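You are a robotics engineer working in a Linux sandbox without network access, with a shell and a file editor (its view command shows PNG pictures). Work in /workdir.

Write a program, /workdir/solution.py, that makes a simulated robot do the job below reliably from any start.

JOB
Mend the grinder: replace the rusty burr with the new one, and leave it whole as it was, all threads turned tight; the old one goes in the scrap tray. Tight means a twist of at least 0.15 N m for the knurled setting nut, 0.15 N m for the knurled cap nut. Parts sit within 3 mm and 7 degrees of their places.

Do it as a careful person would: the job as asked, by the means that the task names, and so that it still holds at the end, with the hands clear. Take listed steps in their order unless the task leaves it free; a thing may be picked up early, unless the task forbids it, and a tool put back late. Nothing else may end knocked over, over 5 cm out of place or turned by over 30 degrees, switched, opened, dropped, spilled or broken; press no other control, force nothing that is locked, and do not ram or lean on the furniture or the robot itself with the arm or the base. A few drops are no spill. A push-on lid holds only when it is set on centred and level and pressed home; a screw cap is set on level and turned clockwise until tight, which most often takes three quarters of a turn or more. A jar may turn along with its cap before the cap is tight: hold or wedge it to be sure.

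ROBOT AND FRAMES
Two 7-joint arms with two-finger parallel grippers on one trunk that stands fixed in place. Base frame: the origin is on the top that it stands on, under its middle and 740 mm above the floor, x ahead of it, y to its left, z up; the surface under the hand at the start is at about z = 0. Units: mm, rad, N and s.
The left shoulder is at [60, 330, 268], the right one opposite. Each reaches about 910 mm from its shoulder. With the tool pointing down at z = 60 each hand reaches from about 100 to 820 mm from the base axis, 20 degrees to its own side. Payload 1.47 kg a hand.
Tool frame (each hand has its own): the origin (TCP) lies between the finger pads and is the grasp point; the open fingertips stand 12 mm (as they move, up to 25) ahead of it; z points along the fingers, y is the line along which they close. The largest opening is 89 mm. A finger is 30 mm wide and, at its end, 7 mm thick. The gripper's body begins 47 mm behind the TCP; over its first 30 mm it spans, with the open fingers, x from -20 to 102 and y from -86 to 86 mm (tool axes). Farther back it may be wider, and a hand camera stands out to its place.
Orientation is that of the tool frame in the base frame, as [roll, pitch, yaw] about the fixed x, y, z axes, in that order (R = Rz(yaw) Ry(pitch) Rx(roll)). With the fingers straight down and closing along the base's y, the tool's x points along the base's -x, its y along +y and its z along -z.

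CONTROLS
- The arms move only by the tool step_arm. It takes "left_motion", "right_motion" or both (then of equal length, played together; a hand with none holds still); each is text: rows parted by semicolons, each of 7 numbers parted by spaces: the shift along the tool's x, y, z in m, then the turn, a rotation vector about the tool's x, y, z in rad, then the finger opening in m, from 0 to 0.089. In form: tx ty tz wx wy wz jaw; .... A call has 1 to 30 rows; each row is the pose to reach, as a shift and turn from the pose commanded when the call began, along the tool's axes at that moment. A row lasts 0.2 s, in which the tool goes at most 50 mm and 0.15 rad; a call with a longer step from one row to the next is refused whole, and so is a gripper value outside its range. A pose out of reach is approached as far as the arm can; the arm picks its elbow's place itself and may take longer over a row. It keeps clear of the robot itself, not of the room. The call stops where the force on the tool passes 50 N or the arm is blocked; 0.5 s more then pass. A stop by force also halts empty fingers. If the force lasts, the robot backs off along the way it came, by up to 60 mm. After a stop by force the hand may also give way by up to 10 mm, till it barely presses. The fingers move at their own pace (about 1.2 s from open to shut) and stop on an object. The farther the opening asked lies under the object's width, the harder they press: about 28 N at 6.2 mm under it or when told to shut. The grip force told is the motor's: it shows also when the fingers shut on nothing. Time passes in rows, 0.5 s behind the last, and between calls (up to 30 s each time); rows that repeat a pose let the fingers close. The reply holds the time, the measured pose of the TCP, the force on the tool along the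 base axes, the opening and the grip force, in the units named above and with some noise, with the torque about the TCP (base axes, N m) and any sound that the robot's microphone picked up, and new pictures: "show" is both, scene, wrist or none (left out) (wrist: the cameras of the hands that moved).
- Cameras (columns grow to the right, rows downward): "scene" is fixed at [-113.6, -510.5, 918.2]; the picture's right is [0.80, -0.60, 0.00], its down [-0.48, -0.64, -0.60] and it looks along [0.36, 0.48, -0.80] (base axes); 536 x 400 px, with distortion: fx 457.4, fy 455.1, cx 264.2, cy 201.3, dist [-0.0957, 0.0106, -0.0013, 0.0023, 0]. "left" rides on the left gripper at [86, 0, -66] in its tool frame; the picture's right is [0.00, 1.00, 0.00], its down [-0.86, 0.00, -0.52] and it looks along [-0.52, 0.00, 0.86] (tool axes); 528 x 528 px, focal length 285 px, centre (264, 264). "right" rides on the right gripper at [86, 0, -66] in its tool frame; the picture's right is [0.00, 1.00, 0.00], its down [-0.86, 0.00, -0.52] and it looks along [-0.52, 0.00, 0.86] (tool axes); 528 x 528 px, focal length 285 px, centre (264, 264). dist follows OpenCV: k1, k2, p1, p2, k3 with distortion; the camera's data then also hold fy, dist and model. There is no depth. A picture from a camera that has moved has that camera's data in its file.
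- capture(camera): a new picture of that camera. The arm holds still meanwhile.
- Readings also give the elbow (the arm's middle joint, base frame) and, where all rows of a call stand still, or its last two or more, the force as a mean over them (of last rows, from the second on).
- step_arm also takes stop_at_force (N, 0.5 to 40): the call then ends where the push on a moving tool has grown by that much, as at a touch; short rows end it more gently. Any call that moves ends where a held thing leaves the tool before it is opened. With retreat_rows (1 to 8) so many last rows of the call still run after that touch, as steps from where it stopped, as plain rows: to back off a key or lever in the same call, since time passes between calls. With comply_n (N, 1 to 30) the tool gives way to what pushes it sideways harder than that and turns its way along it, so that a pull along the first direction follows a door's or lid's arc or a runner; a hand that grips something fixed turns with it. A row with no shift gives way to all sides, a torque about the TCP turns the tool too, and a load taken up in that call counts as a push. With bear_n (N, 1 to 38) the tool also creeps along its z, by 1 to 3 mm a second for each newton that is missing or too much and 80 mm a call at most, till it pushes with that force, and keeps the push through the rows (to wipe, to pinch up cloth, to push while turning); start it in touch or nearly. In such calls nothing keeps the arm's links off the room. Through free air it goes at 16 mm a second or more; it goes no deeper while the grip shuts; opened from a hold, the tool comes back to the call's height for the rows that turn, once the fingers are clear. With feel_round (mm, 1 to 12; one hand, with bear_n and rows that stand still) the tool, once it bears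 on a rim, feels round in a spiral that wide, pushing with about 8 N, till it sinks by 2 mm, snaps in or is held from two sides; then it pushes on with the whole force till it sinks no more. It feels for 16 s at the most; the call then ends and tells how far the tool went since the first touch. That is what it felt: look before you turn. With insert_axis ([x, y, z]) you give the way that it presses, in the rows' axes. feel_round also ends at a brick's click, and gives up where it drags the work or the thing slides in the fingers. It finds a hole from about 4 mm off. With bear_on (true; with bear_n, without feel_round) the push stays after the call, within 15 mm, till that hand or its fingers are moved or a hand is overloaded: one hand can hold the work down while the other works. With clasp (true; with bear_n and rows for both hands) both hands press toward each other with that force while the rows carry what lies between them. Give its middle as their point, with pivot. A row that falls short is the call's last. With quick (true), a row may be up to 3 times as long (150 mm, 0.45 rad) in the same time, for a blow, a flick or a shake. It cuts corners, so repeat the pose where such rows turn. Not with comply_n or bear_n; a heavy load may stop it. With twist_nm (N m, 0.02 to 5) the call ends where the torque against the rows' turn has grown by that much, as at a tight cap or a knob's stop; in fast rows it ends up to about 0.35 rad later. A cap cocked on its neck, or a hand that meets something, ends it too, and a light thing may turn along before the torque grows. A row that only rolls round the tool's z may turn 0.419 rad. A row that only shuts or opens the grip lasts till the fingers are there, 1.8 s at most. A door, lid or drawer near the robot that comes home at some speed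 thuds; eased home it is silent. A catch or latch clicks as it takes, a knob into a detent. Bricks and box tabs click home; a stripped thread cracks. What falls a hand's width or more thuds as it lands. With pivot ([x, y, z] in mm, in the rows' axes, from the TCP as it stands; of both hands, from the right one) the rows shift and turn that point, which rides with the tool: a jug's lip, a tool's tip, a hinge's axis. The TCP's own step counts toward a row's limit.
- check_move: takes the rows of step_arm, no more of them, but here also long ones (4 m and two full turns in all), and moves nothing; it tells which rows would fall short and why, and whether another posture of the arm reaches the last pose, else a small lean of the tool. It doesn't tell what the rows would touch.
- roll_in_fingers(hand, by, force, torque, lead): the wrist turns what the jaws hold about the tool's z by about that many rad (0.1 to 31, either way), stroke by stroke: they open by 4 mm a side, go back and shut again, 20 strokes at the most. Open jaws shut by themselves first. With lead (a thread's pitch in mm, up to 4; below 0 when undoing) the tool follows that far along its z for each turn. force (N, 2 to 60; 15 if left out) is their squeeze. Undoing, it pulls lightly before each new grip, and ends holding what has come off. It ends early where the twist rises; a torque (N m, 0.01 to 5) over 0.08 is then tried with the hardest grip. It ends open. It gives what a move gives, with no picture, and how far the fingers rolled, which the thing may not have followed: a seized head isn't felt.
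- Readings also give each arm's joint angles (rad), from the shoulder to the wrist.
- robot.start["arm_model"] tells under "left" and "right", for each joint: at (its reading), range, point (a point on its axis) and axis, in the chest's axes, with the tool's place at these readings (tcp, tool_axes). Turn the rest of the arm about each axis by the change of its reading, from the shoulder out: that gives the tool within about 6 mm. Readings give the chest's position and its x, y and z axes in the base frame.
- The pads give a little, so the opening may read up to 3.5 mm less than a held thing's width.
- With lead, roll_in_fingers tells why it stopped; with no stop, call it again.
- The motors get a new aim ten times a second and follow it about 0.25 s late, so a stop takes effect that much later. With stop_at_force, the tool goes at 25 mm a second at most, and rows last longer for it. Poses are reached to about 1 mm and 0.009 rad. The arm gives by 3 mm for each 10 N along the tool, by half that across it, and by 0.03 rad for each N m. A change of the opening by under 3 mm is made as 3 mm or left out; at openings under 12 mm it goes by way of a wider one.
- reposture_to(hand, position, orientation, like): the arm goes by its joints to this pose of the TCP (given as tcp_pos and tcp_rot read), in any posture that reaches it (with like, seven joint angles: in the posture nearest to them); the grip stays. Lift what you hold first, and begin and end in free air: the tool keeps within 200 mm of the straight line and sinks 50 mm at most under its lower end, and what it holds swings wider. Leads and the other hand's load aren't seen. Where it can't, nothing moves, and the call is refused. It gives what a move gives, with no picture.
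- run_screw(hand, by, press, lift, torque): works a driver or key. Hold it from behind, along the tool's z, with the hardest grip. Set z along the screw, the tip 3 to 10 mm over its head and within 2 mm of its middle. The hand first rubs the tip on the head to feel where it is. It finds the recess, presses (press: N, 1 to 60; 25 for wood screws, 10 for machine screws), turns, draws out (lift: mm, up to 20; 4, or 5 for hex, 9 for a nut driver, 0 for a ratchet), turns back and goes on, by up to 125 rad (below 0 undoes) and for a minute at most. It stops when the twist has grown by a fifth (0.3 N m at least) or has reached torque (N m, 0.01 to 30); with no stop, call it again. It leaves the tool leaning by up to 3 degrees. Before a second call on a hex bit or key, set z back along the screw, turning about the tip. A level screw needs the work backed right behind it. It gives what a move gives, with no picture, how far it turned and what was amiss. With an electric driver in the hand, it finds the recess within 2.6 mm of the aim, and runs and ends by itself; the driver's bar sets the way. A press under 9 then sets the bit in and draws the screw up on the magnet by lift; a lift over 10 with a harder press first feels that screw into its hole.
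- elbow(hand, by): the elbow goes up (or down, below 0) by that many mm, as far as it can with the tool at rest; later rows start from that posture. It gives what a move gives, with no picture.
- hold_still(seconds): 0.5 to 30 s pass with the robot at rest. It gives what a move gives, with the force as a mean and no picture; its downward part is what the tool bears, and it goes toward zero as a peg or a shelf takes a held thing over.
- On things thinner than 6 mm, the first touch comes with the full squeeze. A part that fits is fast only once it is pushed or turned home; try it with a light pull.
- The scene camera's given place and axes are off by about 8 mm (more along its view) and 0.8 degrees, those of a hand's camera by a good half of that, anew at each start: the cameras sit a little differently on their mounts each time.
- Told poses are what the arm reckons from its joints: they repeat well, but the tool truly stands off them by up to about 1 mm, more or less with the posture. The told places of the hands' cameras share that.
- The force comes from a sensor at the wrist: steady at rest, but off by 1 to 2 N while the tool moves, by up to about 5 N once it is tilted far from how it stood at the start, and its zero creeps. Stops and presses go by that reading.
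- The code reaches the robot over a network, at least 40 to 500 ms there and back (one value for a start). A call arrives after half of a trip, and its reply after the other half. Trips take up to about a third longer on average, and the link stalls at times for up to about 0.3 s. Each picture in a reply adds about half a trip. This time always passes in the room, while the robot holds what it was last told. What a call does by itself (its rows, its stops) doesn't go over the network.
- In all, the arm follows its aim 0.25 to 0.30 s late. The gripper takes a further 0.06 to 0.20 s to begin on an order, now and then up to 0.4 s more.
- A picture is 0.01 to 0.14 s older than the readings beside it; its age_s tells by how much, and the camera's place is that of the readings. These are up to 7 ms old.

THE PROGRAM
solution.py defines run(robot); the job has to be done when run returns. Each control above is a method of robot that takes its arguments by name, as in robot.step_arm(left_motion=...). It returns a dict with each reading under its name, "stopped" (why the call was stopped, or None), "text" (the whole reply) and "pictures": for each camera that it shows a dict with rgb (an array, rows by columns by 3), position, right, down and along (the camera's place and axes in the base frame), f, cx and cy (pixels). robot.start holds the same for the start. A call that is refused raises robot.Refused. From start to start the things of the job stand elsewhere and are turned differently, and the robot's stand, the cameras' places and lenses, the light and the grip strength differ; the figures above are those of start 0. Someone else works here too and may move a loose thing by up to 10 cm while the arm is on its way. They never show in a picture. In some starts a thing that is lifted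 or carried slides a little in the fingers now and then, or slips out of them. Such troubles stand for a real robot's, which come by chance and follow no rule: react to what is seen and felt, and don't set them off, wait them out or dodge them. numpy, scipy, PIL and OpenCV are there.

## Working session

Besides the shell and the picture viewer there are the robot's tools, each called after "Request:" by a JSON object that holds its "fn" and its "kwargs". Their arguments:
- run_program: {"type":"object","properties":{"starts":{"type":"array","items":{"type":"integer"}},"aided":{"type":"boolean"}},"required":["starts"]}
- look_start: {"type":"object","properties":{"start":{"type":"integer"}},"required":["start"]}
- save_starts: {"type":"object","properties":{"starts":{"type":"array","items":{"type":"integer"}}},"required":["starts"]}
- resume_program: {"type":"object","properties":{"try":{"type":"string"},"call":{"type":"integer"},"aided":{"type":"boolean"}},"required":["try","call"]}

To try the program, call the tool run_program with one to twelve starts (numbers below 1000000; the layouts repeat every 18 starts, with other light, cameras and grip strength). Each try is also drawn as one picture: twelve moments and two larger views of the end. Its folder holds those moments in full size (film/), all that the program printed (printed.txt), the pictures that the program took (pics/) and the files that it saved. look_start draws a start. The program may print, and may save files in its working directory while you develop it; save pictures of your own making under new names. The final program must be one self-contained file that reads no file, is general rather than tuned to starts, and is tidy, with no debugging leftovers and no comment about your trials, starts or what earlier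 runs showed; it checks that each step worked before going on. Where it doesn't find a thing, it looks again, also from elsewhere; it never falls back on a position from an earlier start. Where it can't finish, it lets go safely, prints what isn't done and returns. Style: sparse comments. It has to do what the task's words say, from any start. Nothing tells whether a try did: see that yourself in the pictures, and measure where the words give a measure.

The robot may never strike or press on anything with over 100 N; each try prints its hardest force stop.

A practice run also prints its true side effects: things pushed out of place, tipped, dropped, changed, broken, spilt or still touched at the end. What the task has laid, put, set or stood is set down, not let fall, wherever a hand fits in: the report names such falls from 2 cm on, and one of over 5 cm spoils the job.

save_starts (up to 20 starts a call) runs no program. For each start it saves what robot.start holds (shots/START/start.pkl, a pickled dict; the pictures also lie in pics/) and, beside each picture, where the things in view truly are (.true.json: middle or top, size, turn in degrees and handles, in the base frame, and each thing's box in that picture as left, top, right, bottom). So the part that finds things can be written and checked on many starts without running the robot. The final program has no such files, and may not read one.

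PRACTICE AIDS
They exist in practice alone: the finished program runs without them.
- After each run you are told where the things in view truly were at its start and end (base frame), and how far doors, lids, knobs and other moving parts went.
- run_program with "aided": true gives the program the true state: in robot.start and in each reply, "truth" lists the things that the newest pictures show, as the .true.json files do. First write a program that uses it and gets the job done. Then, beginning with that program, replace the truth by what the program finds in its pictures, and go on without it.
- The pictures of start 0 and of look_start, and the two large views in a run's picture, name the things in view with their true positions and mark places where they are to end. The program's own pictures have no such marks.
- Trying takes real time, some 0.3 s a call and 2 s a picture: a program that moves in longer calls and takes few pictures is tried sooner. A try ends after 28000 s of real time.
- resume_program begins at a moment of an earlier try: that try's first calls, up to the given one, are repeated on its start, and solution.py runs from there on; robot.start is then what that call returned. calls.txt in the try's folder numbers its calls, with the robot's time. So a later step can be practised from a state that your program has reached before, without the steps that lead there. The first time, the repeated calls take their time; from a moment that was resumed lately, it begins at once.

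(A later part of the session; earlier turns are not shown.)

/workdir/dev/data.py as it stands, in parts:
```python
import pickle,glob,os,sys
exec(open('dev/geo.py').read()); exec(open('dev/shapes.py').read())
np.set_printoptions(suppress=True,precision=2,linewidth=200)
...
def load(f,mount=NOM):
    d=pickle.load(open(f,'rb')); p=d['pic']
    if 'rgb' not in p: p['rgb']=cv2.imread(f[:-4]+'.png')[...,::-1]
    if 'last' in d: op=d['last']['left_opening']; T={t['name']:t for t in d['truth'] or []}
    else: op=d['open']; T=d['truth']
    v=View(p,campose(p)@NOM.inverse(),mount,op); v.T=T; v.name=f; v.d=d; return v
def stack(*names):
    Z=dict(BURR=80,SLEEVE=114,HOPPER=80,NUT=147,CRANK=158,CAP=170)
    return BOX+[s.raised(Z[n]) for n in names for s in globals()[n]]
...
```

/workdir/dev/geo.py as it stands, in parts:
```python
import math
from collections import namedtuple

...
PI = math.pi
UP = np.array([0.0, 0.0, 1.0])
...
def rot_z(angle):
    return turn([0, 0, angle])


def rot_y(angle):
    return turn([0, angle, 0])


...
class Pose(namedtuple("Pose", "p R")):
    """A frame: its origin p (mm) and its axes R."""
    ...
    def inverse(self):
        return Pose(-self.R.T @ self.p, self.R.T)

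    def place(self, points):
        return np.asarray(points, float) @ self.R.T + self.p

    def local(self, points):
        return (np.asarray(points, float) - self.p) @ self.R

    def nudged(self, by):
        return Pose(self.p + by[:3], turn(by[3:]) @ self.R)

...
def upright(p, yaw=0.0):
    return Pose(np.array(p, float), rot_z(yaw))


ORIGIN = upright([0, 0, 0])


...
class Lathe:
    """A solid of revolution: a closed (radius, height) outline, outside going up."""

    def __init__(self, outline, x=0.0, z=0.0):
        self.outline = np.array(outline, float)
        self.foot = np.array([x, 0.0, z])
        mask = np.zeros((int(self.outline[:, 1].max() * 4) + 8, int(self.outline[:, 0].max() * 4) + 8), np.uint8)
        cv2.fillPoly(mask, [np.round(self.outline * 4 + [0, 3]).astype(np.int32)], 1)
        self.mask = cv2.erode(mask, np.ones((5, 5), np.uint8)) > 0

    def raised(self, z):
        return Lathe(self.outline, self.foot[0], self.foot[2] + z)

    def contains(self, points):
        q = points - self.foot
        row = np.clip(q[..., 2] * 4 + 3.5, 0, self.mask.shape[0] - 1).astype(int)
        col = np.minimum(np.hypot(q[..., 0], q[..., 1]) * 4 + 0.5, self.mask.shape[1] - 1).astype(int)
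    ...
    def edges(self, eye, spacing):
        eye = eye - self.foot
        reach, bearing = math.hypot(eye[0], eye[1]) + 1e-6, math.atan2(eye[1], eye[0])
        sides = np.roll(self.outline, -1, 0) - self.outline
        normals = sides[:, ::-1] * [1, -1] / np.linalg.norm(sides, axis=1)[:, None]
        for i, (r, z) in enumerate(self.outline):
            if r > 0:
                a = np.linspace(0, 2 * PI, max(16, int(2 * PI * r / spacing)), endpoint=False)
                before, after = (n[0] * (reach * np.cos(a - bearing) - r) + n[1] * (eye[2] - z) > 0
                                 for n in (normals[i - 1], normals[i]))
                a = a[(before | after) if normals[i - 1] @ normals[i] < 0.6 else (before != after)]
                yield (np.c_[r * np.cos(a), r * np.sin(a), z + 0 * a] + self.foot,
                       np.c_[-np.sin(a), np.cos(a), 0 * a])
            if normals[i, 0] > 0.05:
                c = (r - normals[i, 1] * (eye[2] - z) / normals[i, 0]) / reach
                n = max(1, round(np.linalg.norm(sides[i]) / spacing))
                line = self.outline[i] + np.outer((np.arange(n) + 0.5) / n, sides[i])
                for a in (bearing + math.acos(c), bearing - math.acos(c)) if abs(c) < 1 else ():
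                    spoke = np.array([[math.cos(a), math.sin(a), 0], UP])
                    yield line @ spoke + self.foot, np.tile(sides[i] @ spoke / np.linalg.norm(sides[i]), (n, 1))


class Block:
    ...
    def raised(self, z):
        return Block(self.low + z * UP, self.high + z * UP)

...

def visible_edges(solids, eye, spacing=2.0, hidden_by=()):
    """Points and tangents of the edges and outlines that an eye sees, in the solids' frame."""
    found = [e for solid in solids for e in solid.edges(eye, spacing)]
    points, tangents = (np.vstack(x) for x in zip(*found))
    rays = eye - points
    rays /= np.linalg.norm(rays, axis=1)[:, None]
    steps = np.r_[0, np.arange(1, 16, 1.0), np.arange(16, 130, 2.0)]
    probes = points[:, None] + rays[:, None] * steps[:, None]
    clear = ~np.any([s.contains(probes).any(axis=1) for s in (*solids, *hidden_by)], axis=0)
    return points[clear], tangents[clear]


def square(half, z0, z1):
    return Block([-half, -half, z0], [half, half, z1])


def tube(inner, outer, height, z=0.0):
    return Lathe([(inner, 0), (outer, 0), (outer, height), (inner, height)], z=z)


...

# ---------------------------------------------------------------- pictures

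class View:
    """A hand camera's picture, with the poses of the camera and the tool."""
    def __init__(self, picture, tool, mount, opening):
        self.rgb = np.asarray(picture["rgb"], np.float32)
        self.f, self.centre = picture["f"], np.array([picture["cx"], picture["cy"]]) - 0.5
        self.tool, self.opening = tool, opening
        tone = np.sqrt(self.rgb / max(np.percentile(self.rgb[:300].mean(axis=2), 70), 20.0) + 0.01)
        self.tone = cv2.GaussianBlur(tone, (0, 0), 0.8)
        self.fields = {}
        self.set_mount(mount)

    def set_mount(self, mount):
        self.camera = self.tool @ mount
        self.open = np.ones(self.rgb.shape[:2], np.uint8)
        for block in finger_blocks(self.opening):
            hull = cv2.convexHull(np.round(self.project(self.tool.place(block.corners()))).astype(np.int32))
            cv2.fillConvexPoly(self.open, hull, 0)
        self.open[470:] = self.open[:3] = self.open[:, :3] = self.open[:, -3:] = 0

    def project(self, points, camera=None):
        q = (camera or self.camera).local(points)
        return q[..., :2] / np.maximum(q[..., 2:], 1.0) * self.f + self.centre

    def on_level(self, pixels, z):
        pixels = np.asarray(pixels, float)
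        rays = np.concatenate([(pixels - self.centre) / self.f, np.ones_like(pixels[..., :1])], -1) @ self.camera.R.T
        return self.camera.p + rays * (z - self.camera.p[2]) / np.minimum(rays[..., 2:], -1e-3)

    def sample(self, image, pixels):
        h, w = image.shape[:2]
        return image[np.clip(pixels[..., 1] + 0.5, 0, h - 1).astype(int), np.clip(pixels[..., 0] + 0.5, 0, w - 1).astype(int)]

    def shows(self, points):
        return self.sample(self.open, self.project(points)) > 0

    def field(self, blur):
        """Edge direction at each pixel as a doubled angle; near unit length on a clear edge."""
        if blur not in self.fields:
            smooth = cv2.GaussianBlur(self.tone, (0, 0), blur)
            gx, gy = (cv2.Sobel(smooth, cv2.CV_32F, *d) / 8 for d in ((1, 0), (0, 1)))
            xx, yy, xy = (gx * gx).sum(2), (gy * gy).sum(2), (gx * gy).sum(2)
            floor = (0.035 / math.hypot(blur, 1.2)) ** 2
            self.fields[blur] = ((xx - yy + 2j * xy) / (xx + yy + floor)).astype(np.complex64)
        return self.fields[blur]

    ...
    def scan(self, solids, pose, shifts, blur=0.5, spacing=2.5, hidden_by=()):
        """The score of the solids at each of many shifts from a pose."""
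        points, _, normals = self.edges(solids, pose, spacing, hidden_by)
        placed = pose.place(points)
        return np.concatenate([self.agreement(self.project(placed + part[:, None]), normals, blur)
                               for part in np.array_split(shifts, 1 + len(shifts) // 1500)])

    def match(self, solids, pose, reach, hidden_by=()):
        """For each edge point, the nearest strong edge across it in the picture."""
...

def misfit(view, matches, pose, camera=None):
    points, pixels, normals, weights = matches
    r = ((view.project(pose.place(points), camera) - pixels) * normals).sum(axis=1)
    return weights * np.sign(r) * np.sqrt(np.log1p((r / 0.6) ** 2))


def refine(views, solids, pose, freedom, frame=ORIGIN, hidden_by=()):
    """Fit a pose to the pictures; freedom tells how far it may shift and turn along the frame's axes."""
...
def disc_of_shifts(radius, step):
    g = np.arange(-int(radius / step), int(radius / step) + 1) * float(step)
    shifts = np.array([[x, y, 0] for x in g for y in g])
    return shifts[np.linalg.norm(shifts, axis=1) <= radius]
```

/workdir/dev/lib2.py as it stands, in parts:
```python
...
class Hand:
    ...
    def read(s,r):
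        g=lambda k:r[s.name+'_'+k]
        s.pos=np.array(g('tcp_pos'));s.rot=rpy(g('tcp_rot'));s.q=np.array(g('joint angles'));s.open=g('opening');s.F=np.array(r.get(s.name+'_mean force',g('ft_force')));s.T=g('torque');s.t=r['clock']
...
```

View /workdir/v/s.png

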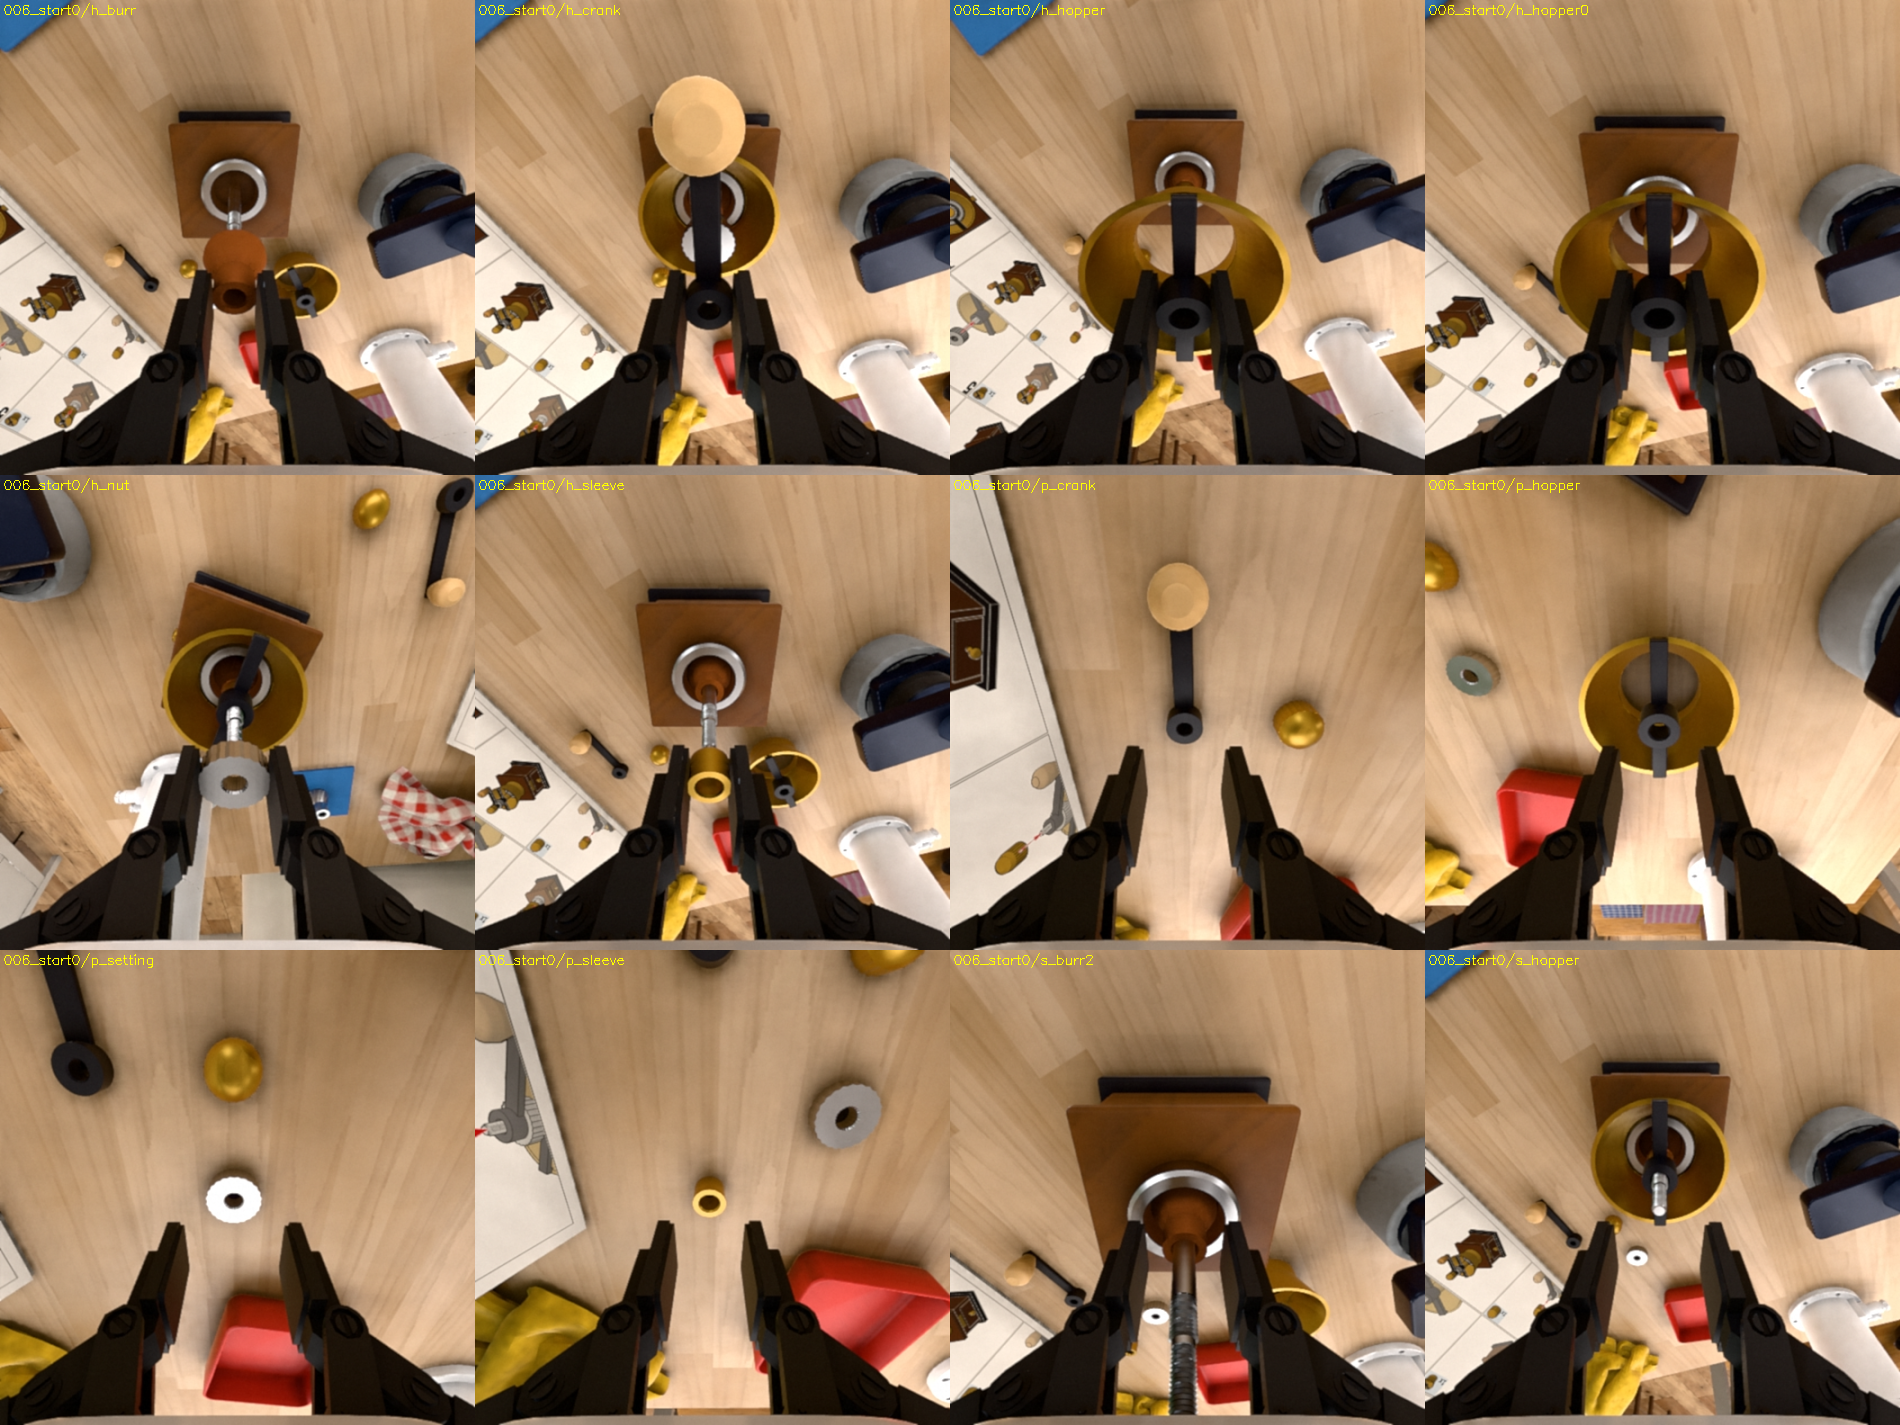

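```bash
cd /workdir; python3 - <<'E'
import json,glob,pickle,numpy as np
for s in range(18):
    T={}
    for f in glob.glob('shots/%d/pics/*.true.json'%s):
        d=json.load(open(f)); L=d if isinstance(d,list) else d.get('things',d)
        for t in L: T[t['name']]=t
    st=pickle.load(open('shots/%d/start.pkl'%s,'rb'))
    g=T.get('hand grinder'); 
    c=lambda n: T[n]['centre'][:2] if n in T else None
    lf=[t['centre'][:2] for n,t in T.items() if 'leaf' in n]
    print(s,'G',c('hand grinder'),g and g['yaw'],'dL',g and int(np.hypot(g['centre'][0]-60,g['centre'][1]-330)),'tray',c('scrap tray'),'mat',c('spares mat'),'leaf',lf[:1],'L',np.round(st['left_tcp_pos']),np.round(st['left_tcp_rot'],1),'R',np.round(st['right_tcp_pos']))
print(st['arm_model']['left'])
print([k for k in st])
E
```

```text
0 G [170.0, -125.0] -117.0 dL 468 tray None mat [265.0, -378.0] leaf [[542.0, -87.0]] L [391.  22. 399.] [ 3.1  0.  -3.1] R [ 320. -335.  395.]
1 G [305.0, 129.0] -125.0 dL 316 tray [306.0, 396.0] mat [315.0, -178.0] leaf [[609.0, 352.0]] L [346. 452. 386.] [ 3.1 -0.  -3.1] R [391.  27. 372.]
2 G [179.0, -140.0] -138.0 dL 484 tray None mat [265.0, -378.0] leaf [[545.0, -70.0]] L [318. -39. 405.] [3.1 0.  3.1] R [ 350. -524.  384.]
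3 G [200.0, -173.0] -32.0 dL 522 tray None mat [265.0, -378.0] leaf [[553.0, -61.0]] L [385. -70. 358.] [-3.1  0.  -3.1] R [ 329. -420.  425.]
4 G [200.0, 82.0] -110.0 dL 284 tray [237.0, 390.0] mat None leaf [[559.0, 352.0]] L [369. 386. 356.] [3.1 0.  3.1] R [391.  12. 408.]
5 G [352.0, 159.0] -72.0 dL 338 tray [256.0, 375.0] mat None leaf [[548.0, 82.0]] L [302. 351. 401.] [3.1 0.  3.1] R [316.  52. 437.]
6 G [178.0, -128.0] -111.0 dL 472 tray None mat [265.0, -378.0] leaf [[526.0, -76.0]] L [392.   6. 414.] [-3.1  0.  -3.1] R [ 321. -412.  424.]
7 G [261.0, 95.0] -66.0 dL 309 tray [260.0, 378.0] mat None leaf [[521.0, 82.0]] L [360. 449. 407.] [ 3.1  0.  -3.1] R [319.  31. 446.]
8 G [194.0, -77.0] -84.0 dL 428 tray [207.0, 147.0] mat [215.0, -428.0] leaf [[509.0, 102.0]] L [318.  38. 343.] [3.1 0.  3.1] R [ 337. -316.  389.]
9 G [215.0, 86.0] -161.0 dL 289 tray [264.0, 429.0] mat None leaf [[520.0, 109.0]] L [356. 532. 376.] [ 3.1  0.  -3.1] R [315.  56. 419.]
10 G [356.0, 129.0] -93.0 dL 357 tray [315.0, 352.0] mat None leaf [[580.0, 52.0]] L [284. 270. 436.] [-3.1 -0.  -3.1] R [391.  18. 404.]
11 G [159.0, 29.0] -59.0 dL 316 tray [236.0, 322.0] mat [265.0, -228.0] leaf [[524.0, 38.0]] L [349. 304. 390.] [-3.1  0.  -3.1] R [318. -35. 368.]
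12 G [204.0, 32.0] -103.0 dL 330 tray [257.0, 296.0] mat None leaf [[531.0, 9.0]] L [302. 249. 446.] [-3.1  0.  -3.1] R [320. -27. 385.]
13 G [177.0, 126.0] -34.0 dL 235 tray [210.0, 431.0] mat None leaf [[471.0, 110.0]] L [258. 384. 448.] [3.1 0.  3.1] R [320.  15. 438.]
14 G [243.0, -184.0] -117.0 dL 545 tray [309.0, 141.0] mat [315.0, -428.0] leaf [[571.0, -115.0]] L [390. -31. 320.] [3.1 0.  3.1] R [ 404. -494.  401.]
15 G [191.0, -144.0] -160.0 dL 491 tray [236.0, 175.0] mat [265.0, -378.0] leaf [[526.0, -62.0]] L [386. -64. 319.] [ 3.1 -0.  -3.1] R [ 356. -462.  394.]
16 G [225.0, -205.0] -65.0 dL 559 tray [245.0, 178.0] mat [265.0, -378.0] leaf [[521.0, -92.0]] L [388. -49. 320.] [3.1 0.  3.1] R [ 324. -424.  398.]
17 G [256.0, -217.0] -17.0 dL 581 tray None mat [215.0, -428.0] leaf [[490.0, -109.0]] L [316. -46. 406.] [-3.1  0.   3.1] R [ 299. -353.  429.]
{'at': [0.78348, -0.0459, 0.18047, 1.5804, 0.00908, 1.60658, -2.17992], 'range': [[-3.05433, 3.05433], [-2.02458, 2.05949], [-3.05433, 3.05433], [-0.05236, 3.15905], [-3.05433, 3.05433], [-1.65806, 3.10669], [-3.05433, 3.05433]], 'point': [[60.0, 330.0, 0.0], [60.0, 330.0, 0.0], [50.5, 339.5, 292.7], [80.4, 296.4, 295.1], [273.4, 17.1, 384.8], [273.4, 17.1, 384.8], [316.7, -45.4, 287.7]], 'axis': [[0.0, 0.0, -1.0], [0.7058, 0.7084, 0.0], [0.0326, -0.0324, -0.9989], [0.8213, 0.5704, 0.0082], [-0.5698, 0.821, -0.0356], [0.8216, 0.5701, -0.0009], [0.0008, 0.0004, 1.0]], 'slides': [False, False, False, False, False, False, False], 'tcp': [316.5, -45.4, 137.9], 'tool_axes': [[-1.0, 0.0025, 0.0008], [0.0025, 1.0, -0.0004], [-0.0008, -0.0004, -1.0]]}
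['stopped', 'text', 'clock', 'left_tcp_pos', 'left_tcp_rot', 'left_ft_force', 'left_torque', 'left_opening', 'left_grip_force', 'left_joint angles', 'left_elbow', 'right_tcp_pos', 'right_tcp_rot', 'right_ft_force', 'right_torque', 'right_opening', 'right_grip_force', 'right_joint angles', 'right_elbow', 'chest position', 'chest axes', 'pictures', 'arm_model']
```

```bash
cd /workdir; mkdir -p src; python3 - <<'E'
s=open('dev/geo.py').read()
s=s.replace('''    def __init__(self, outline, x=0.0, z=0.0):
        self.outline = np.array(outline, float)
        self.foot = np.array([x, 0.0, z])
''','''    def __init__(self, outline):
        self.outline = np.array(outline, float)
''').replace('''    def raised(self, z):
        return Lathe(self.outline, self.foot[0], self.foot[2] + z)

    def contains(self, points):
        q = points - self.foot
''','''    def contains(self, q):
''').replace('''        eye = eye - self.foot
''','').replace('''                yield (np.c_[r * np.cos(a), r * np.sin(a), z + 0 * a] + self.foot,
                       np.c_[-np.sin(a), np.cos(a), 0 * a])''','''                yield np.c_[r * np.cos(a), r * np.sin(a), z + 0 * a], np.c_[-np.sin(a), np.cos(a), 0 * a]''').replace('line @ spoke + self.foot','line @ spoke').replace('''    def raised(self, z):
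        return Block(self.low + z * UP, self.high + z * UP)

''','').replace('''def visible_edges(''','''class Placed:
    def __init__(self, solid, pose):
        self.solid, self.pose = solid, pose

    def contains(self, points):
        return self.solid.contains(self.pose.local(points))

    def edges(self, eye, spacing):
        for points, tangents in self.solid.edges(self.pose.local(eye), spacing):
            yield self.pose.place(points), tangents @ self.pose.R.T


def visible_edges(''').replace('''def tube(inner, outer, height, z=0.0):
    return Lathe([(inner, 0), (outer, 0), (outer, height), (inner, height)], z=z)''','''def tube(inner, outer, z0, z1):
    return Lathe([(inner, z0), (outer, z0), (outer, z1), (inner, z1)])''').replace('''ORIGIN = upright([0, 0, 0])
''','''def facing(heading, lean=0.0):
    """Tool axes with the fingers down and the camera toward the heading; a lean lowers the camera's side."""
    return rot_z(heading) @ rot_y(lean) @ np.diag([1.0, -1.0, -1.0])


ORIGIN = upright([0, 0, 0])
''')
a,b=s.split('# ---------------------------------------------------------------- pictures')
open('src/a_geo.py','w').write(a.rstrip()+'\n')
open('src/c_view.py','w').write('# ---------------------------------------------------------------- pictures'+b)
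E
cat > src/b_parts.py <<'E'
# ---------------------------------------------------------------- the grinder and its parts

Shape = namedtuple("Shape", "core extras period")
Shape.__doc__ = "Solids round the z axis, other solids, and the turn after which it looks the same (0: any)."

BOX = Shape([tube(21.7, 28.6, 80, 93.5),
             Lathe([(0, 80), (5.1, 80), (5.1, 155.7), (4.2, 156.5), (4.2, 179.6), (2.9, 181), (0, 181)])],
            [square(59.7, 0, 9), square(55.7, 72, 80)], PI / 2)
BOX_WALLS = [square(51, 0, 80)]
SHAFT_TOP = 181.0
CLEAR_HEIGHT = 206.0
TRAY_FLOOR, MAT_TOP = 4.0, 6.0

BURR = Shape([Lathe([(5.5, 0), (18.1, 0), (10.9, 20), (10.8, 34), (6.5, 34), (5.5, 32.5)])], [], 0)
SLEEVE = Shape([tube(6.4, 9.5, 0, 16)], [], 0)
HOPPER = Shape([Lathe([(30, 0), (34, 0), (34, 13.5), (50, 50), (46.6, 50), (30, 13.5)]), tube(6.4, 11.8, 50, 67)],
               [Block([-48.7, -5, 50], [48.7, 5, 54.6])], PI)
SETTING_NUT = Shape([tube(5.8, 16, 0, 11)], [], 0)
CRANK = Shape([tube(4.8, 11, 0, 12)],
              [Block([10, -6, 0.5], [77, 6, 4.2]),
               Placed(Lathe([(0, 4), (5.5, 4), (12.3, 23.5), (10.7, 31.6), (6.6, 35), (0, 35)]), upright([72, 0, 0]))],
              2 * PI)
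CAP_NUT = Shape([Lathe([(0, 0), (13.1, 0), (13.1, 13), (11.5, 16), (8, 18.7), (3.5, 19.7), (0, 20)])], [], 0)


@dataclass(eq=False)
class Part:
    name: str
    shape: Shape
    seat: float             # height of its foot in the whole grinder
    height: float
    radius: float
    width: float            # between the fingers
    tip: float              # height of the fingertips over its foot
    lean: float = 0.0       # of the tool, so that the shaft passes the palm
    pitch: float = 0.0
    yaw: float = 0.0        # on the grinder
    pose: Pose = None       # where it was last seen loose

    @property
    def solids(self):
        return self.shape.core + self.shape.extras

    @property
    def seated(self):
        return upright(self.seat * UP, self.yaw)

    @property
    def thread(self):
        return 6 * self.pitch


def grinder_parts():
    return [Part("rusty burr", BURR, 80, 34, 18, 21.5, 22, lean=0.44),
            Part("spacer sleeve", SLEEVE, 114, 16, 9.5, 19, 2.5),
            Part("hopper", HOPPER, 80, 67, 50, 24, 52),
            Part("setting nut", SETTING_NUT, 147, 11, 16, 32, 1.8, pitch=1.5),
            Part("crank", CRANK, 158, 35, 11, 22, 2.0),
            Part("cap nut", CAP_NUT, 170, 20, 13, 26, 2.0, pitch=1.25)]


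def assembly(parts):
    return BOX.core + BOX.extras + [Placed(solid, part.seated) for part in parts for solid in part.solids]
E
sed -i 's/^from collections import namedtuple/from collections import namedtuple\nfrom dataclasses import dataclass, replace/' src/a_geo.py
cat > dev/d2.py <<'E'
import pickle,glob,os,sys,time
for f in sorted(glob.glob('src/[a-y]_*.py')): exec(compile(open(f).read(),f,'exec'))
np.set_printoptions(suppress=True,precision=2,linewidth=200)
NOM=Pose(np.array([86.5,0,-66.2]),np.c_[[0,1,0],[-0.8558,0,-0.5173],[-0.5173,0,0.8558]])
def campose(p):
    R=np.c_[p['right'],p['down'],p['along']]; u,_,v=np.linalg.svd(R); return Pose(np.array(p['position'],float),u@v)
def load(f,mount=None):
    d=pickle.load(open(f,'rb')); p=d['pic']
    if 'rgb' not in p: p['rgb']=cv2.imread(f[:-4]+'.png')[...,::-1]
    if 'last' in d: op=d['last']['left_opening']; T={t['name']:t for t in d['truth'] or []}
    else: op=d['open']; T=d['truth']
    if mount is None: mount=Pose(*d['mount']) if 'mount' in d else NOM
    v=View(p,Pose(*d['tool']) if 'tool' in d else campose(p)@NOM.inverse(),mount,op); v.T=T; v.name=f; v.d=d; return v
def overlay(v,items,sc=3,half=None,gain=None):
    g=gain or 170/np.percentile(v.rgb,80)
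    im=cv2.resize(np.clip(255*(v.rgb[...,::-1]*g/255)**0.7,0,255).astype(np.uint8),None,fx=sc,fy=sc,interpolation=cv2.INTER_CUBIC)
    P=[]
    for it in items:
        _,px,_=v.edges(it[0],it[1],1.5,it[2] if len(it)>2 else ()); P.append(px)
        for q in px: cv2.circle(im,tuple(int(x) for x in (q+0.5)*sc),1,(0,255,0),-1)
    if half:
        P=np.vstack(P); c=((P.min(0)+P.max(0))/2*sc).astype(int); im=cv2.getRectSubPix(im,(2*half,2*half),(float(c[0]),float(c[1])))
    return im
def sheet(ims,cols,out):
    while len(ims)%cols: ims=ims+[ims[0]*0]
    cv2.imwrite(out,np.vstack([np.hstack(ims[i:i+cols]) for i in range(0,len(ims),cols)]))
E
python3 - <<'E'
exec(open('/workdir/dev/d2.py').read())
import json
# colour statistics and mount
for s in (17,5,11,16,13,8):
  for f in sorted(glob.glob('runs/008_start%d/0[12]*.pkl'%s)):
    v=load(f); d=v.d
    m=Pose(d['pos'],d['rot']).inverse()@campose(d['pic'])
    g=np.stack(np.meshgrid(np.arange(150,400,5.),np.arange(-400,400,5.),[0.]),-1).reshape(-1,3)
    g=g[v.shows(g)]; c=v.sample(cv2.blur(v.rgb,(3,3)),v.project(g))+4
    a=np.c_[np.log(c[:,0]/c[:,1]),np.log(c[:,1]/c[:,2]),np.log(c.mean(1))]; med=np.median(a,0)
    print(s,f[-12:-4],d['pic']['f'],m.p,np.round(m.R[:,2],3),med,np.percentile(a-med,[15,85],axis=0).ravel())
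print(d['pic'])
E
```

```text
17 l_survey 284.7 [ 86.56   1.81 -66.77] [-0.52 -0.    0.86] [0.18 0.27 4.78] [-0.02 -0.05 -0.35  0.06  0.14  0.25]
17 r_survey 284.7 [ 86.93  -0.29 -66.13] [-0.52 -0.    0.86] [0.2  0.26 4.8 ] [-0.04 -0.08 -0.77  0.32  0.27  0.29]
5 l_survey 284.7 [ 87.27   0.43 -66.78] [-0.52  0.    0.86] [0.21 0.29 4.92] [-0.02 -0.05 -0.54  0.25  0.12  0.13]
5 r_survey 284.7 [ 86.4   -0.69 -66.  ] [-0.52  0.    0.85] [0.21 0.28 4.89] [-0.03 -0.07 -0.28  0.04  0.08  0.16]
11 l_survey 284.7 [ 85.73   0.69 -66.73] [-0.52  0.    0.86] [0.21 0.31 4.83] [-0.02 -0.04 -0.46  0.37  0.12  0.16]
11 r_survey 284.7 [ 87.2   -0.83 -66.56] [-0.52  0.    0.86] [0.2  0.29 4.87] [-0.03 -0.06 -0.34  0.04  0.09  0.18]
16 l_survey 284.7 [ 85.97   0.15 -66.17] [-0.52  0.    0.85] [0.25 0.31 4.94] [-0.02 -0.05 -0.41  0.26  0.11  0.23]
16 r_survey 284.7 [ 87.     0.16 -66.2 ] [-0.52  0.    0.86] [0.21 0.28 4.84] [-0.03 -0.06 -0.78  0.26  0.18  0.17]
13 l_survey 284.7 [ 87.24  -0.13 -66.51] [-0.51  0.    0.86] [0.21 0.21 4.95] [-0.03 -0.13 -0.44  0.04  0.06  0.19]
13 r_survey 284.7 [ 85.87  -0.36 -65.97] [-0.52  0.    0.86] [0.19 0.2  4.89] [-0.04 -0.14 -0.35  0.06  0.08  0.21]
8 l_survey 284.7 [ 87.14   0.39 -66.45] [-0.52 -0.    0.86] [0.23 0.25 4.9 ] [-0.03 -0.05 -0.77  0.37  0.58  0.3 ]
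8 r_survey 284.7 [ 85.97  -0.05 -66.27] [-0.52 -0.    0.85] [0.23 0.28 4.81] [-0.03 -0.06 -0.62  0.34  0.19  0.13]
{'position': array([ 416.3, -229.4,  415.5]), 'right': array([ 0., -1., -0.]), 'down': array([-0.85, -0.  ,  0.52]), 'along': array([-0.52, -0.  , -0.85]), 'f': 284.7, 'cx': 264.0, 'cy': 264.0, 'age_s': 0.034, 'rgb': array([[[227, 216, 202],
        [220, 208, 194],
        [208, 195, 182],
        ...,
        [117,  22,   6],
        [116,  21,   6],
        [115,  23,   8]],

       [[207, 195, 182],
        [208, 196, 182],
        [209, 195, 182],
        ...,
        [117,  22,   6],
        [114,  21,   6],
        [111,  21,   6]],

       [[209, 196, 183],
        [210, 198, 185],
        [210, 197, 184],
        ...,
        [113,  23,   8],
        [113,  27,  12],
        [115,  33,  18]],

       ...,

       [[ 10,  13,   3],
        [ 11,  13,   4],
        [  9,  12,   2],
        ...,
        [ 10,  11,   2],
        [ 10,  11,   2],
        [ 11,  10,   2]],

       [[  7,  10,   0],
        [  9,  12,   2],
        [  9,  12,   3],
        ...,
        [ 10,  11,   2],
        [ 11,  11,   3],
        [ 13,  12,   4]],

       [[  8,  12,   2],
        [  9,  12,   2],
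        [ 10,  13,   3],
        ...,
        [  9,  11,   1],
        [ 11,  12,   3],
        [ 13,  11,   2]]], shape=(528, 528, 3), dtype=uint8)}
```

```bash
cd /workdir; cat > src/d_find.py <<'E'
def score(views, solids, pose, hidden_by=()):
    return sum(view.score(solids, pose, hidden_by) for view in views) / len(views)


def search(view, shape, around, radius, hidden_by=(), keep=4):
    """The best fit of an upright shape near a point, as (score, pose)."""
    scale = np.linalg.norm(around - view.camera.p) / view.f
    tile = min(radius, 60 * scale)
    shifts, peaks = disc_of_shifts(tile, 1.5 * scale), []
    for offset in disc_of_shifts(radius + 0.7 * tile, 1.4 * tile) if radius > tile else [np.zeros(3)]:
        if view.sample(view.frame, view.project(around + offset + 20 * UP)):
            scores = view.scan(shape.core, upright(around + offset), shifts, 1.0, hidden_by=hidden_by)
            peaks.append((scores.max(), around + offset + shifts[scores.argmax()]))
    peaks.sort(key=lambda peak: -peak[0])
    fits = [fit_upright(view, shape, p, hidden_by) for value, p in peaks[:keep] if value > 0.6 * peaks[0][0]]
    return max(fits, key=lambda fit: fit[0], default=(0.0, upright(around)))


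def fit_upright(view, shape, p, hidden_by=()):
    solids, pose = shape.core + shape.extras, upright(p)
    if shape.period:
        shifts = disc_of_shifts(3, 1)
        pose = max((upright(p, yaw) for yaw in np.arange(0, shape.period, 0.05)),
                   key=lambda trial: view.scan(shape.extras, trial, shifts, 1.0, 3.0, hidden_by).max())
        pose = upright(p + shifts[view.scan(solids, pose, shifts, 1.0, hidden_by=hidden_by).argmax()], pose.yaw)
    pose = refine([view], solids, pose, [3, 3, 0.3, 0, 0, 0.05 * bool(shape.period)], hidden_by=hidden_by)
    return view.score(solids, pose, hidden_by), pose


def calibrate(views, solids, pose, mount):
    """Fit the camera's mount and the grinder's pose together, from views round the grinder."""
    shifts = np.vstack([disc_of_shifts(12, 1) + z * UP for z in (-6, -3, 0, 3, 6)])
    poses = []
    for view in views:
        rough = Pose(pose.p + shifts[view.scan(solids, pose, shifts, hidden_by=BOX_WALLS).argmax()], pose.R)
        poses.append(refine([view], solids, rough, [5, 5, 5, 0.01, 0.01, 0.03], hidden_by=BOX_WALLS))
    x, freedom = np.zeros(12), np.array([5, 5, 5, 0.012, 0.012, 0.012, 10, 10, 0.3, 0, 0, 0.1])

    def unpack(x):
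        return mount.nudged((x * freedom)[:6]), pose.nudged((x * freedom)[6:])

    def residuals(x, matches, tolerance):
        on_tool, grinder = unpack(x)
        return np.concatenate([x] + [misfit(v, m, grinder, v.tool @ on_tool, tolerance) for v, m in zip(views, matches)])

    for reach, tolerance in ((2.0, 20.0), (2.0, 0.6), (1.5, 0.6)):
        matches = [v.match(solids, p, reach, BOX_WALLS) for v, p in zip(views, poses)]
        x = least_squares(residuals, x, method="lm", args=(matches, tolerance)).x
        poses = [unpack(x)[1]] * len(views)
        for view in views:
            view.set_mount(unpack(x)[0])
    return unpack(x)


def find_patch(view, colour, z, size):
    """The middle of a plain coloured rectangle of about this size, if the view shows it whole."""
    mask = cv2.morphologyEx(view.coloured(colour) & view.open, cv2.MORPH_OPEN, np.ones((7, 7), np.uint8))
    for outline in cv2.findContours(mask, cv2.RETR_EXTERNAL, cv2.CHAIN_APPROX_NONE)[0]:
        points = view.on_level(outline[:, 0], z)[:, :2].astype(np.float32)
        middle, sides, _ = cv2.minAreaRect(points)
        if np.allclose(sorted(sides), size, atol=20) and cv2.contourArea(points) > 0.7 * sides[0] * sides[1]:
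            return np.array(middle)
    return None


class Table:
    """A map of the table top: where bare wood has been seen, and what the hand's body has to avoid."""

    CELL = 5.0
    CORNER = np.array([-100.0, -700.0])

    def __init__(self):
        x, y = np.meshgrid(np.arange(160), np.arange(280), indexing="ij")
        self.points = np.stack([x, y, 0 * x], -1) * self.CELL + at(self.CORNER, 0)
        self.bare = np.zeros(x.shape, bool)
        self.low = np.zeros(x.shape, bool)

    def add(self, view):
        pixels = view.project(self.points)
        self.bare |= view.sample(view.coloured("wood") & view.open, pixels) > 0

    def disc(self, middle, radius):
        return np.linalg.norm(self.points[..., :2] - middle[:2], axis=-1) < radius

    def room(self, free):
        """A function that tells how far points lie inside the free area."""
        distances = cv2.distanceTransform(free.astype(np.uint8), cv2.DIST_L2, 5) * self.CELL

        def lookup(points):
            cells = np.clip(np.round((points[..., :2] - self.CORNER) / self.CELL), 0, np.array(free.shape) - 1).astype(int)
            return distances[cells[..., 0], cells[..., 1]]
        return lookup
E
python3 - <<'E'
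s=open('/workdir/src/c_view.py').read()
s=s.replace('''        self.open = np.ones(self.rgb.shape[:2], np.uint8)
''','''        self.open = self.frame.copy()
''').replace('''        self.open[470:] = self.open[:3] = self.open[:, :3] = self.open[:, -3:] = 0
''','').replace('''        self.fields = {}
''','''        self.fields = {}
        self.frame = np.zeros(self.rgb.shape[:2], np.uint8)
        self.frame[3:470, 3:-3] = 1
''').replace('''def misfit(view, matches, pose, camera=None):''','''def misfit(view, matches, pose, camera=None, tolerance=0.6):''').replace('''    return weights * np.sign(r) * np.sqrt(np.log1p((r / 0.6) ** 2))''','''    return weights * np.sign(r) * np.sqrt(np.log1p((r / tolerance) ** 2)) * tolerance / 0.6''').replace('''    def field(self, blur):''','''    def coloured(self, colour):
        """A mask of the red, blue or wood coloured pixels."""
        r, g, b = np.log(cv2.blur(self.rgb, (3, 3)) + 4).transpose(2, 0, 1)
        warm, yellow = r - g, g - b
        if colour == "red":
            return ((warm > 0.75) & (yellow < 0.5 * warm)).astype(np.uint8)
        if colour == "blue":
            return (b - r > 0.5).astype(np.uint8)
        rough = (abs(warm - 0.22) < 0.14) & (abs(yellow - 0.3) < 0.2) & (self.open > 0)
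        warm, yellow, g = (x - np.median(x[rough]) for x in (warm, yellow, g))
        other = (abs(warm - 0.03) > 0.11) | (abs(yellow - 0.06) > 0.2) | (g < -0.9) | (warm + yellow < -0.17)
        return 1 - cv2.morphologyEx(other.astype(np.uint8), cv2.MORPH_CLOSE, np.ones((5, 5), np.uint8))

    def field(self, blur):''')
open('/workdir/src/c_view.py','w').write(s)
E
cat > dev/t3.py <<'E'
exec(open('/workdir/dev/d2.py').read())
parts=grinder_parts()
core=BOX.core+[Placed(s,p.seated) for p in parts for s in p.shape.core]
ims=[]
for s in (17,5,11,16,13,8):
  T=Table()
  for f in sorted(glob.glob('runs/008_start%d/0[12]*.pkl'%s)):
    v=load(f); T.add(v); t=time.time()
    sc,P=search(v,Shape(core,BOX.extras,PI/2),np.array([260,v.tool.p[1]*0.6,0]),260,BOX_WALLS)
    tr=lambda n: v.T[n]['centre'][:2] if n in v.T else None
    print(s,f[-12:-4],round(sc,2),P.p,round(np.degrees(P.yaw)),tr('hand grinder'),'tray',find_patch(v,'red',24,(110,130)),tr('scrap tray'),'mat',find_patch(v,'blue',6,(110,110)),tr('spares mat'),round(time.time()-t,1))
  ims.append(cv2.resize(np.uint8(T.bare[::-1,::-1])*200+30,None,fx=2,fy=2,interpolation=0))
sheet(ims,3,'v/a.png')
E
python3 dev/t3.py
```

```text
17 l_survey 0.23 [424.11 244.84   0.18] 19 [256.0, -217.0] tray [200.76 131.66] [199.0, 133.0] mat None [215.0, -428.0] 7.3
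17 r_survey 0.59 [ 255.72 -212.78    1.86] 73 [256.0, -217.0] tray None [199.0, 133.0] mat [ 213.6  -427.88] [215.0, -428.0] 5.9
5 l_survey 0.73 [356.14 155.39  -2.57] 18 [352.0, 159.0] tray [262.02 367.07] [256.0, 375.0] mat None [265.0, -178.0] 5.2
5 r_survey 0.2 [ 462.89 -255.19    0.13] 16 [352.0, 159.0] tray None [256.0, 375.0] mat [ 258.76 -182.95] [265.0, -178.0] 6.1
11 l_survey 0.56 [160.61  19.99   1.61] 31 [159.0, 29.0] tray [241.39 319.1 ] [236.0, 322.0] mat None [265.0, -228.0] 7.4
11 r_survey 0.56 [160.85  33.59  -1.3 ] 31 [159.0, 29.0] tray None [236.0, 322.0] mat [ 267.83 -222.95] [265.0, -228.0] 4.8
16 l_survey 0.21 [308.39 183.8    0.  ] 90 [225.0, -205.0] tray [256.24 174.85] [245.0, 178.0] mat None [265.0, -378.0] 5.9
16 r_survey 0.65 [ 222.25 -205.7    -2.01] 25 [225.0, -205.0] tray None [245.0, 178.0] mat [ 265.06 -376.03] [265.0, -378.0] 5.2
13 l_survey 0.6 [176.17 124.94   1.04] 57 [177.0, 126.0] tray [211.1  433.48] [210.0, 431.0] mat None [215.0, -178.0] 6.1
13 r_survey 0.55 [178.17 133.35   0.02] 56 [177.0, 126.0] tray None [210.0, 431.0] mat [ 221.8  -174.38] [215.0, -178.0] 6.0
8 l_survey 0.54 [195.32 -73.98  -0.95] 4 [194.0, -77.0] tray None [207.0, 147.0] mat None [215.0, -428.0] 5.2
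8 r_survey 0.57 [192.28 -74.85   1.25] 5 [194.0, -77.0] tray [200.23 139.32] [207.0, 147.0] mat [ 213.23 -427.73] [215.0, -428.0] 5.9
```

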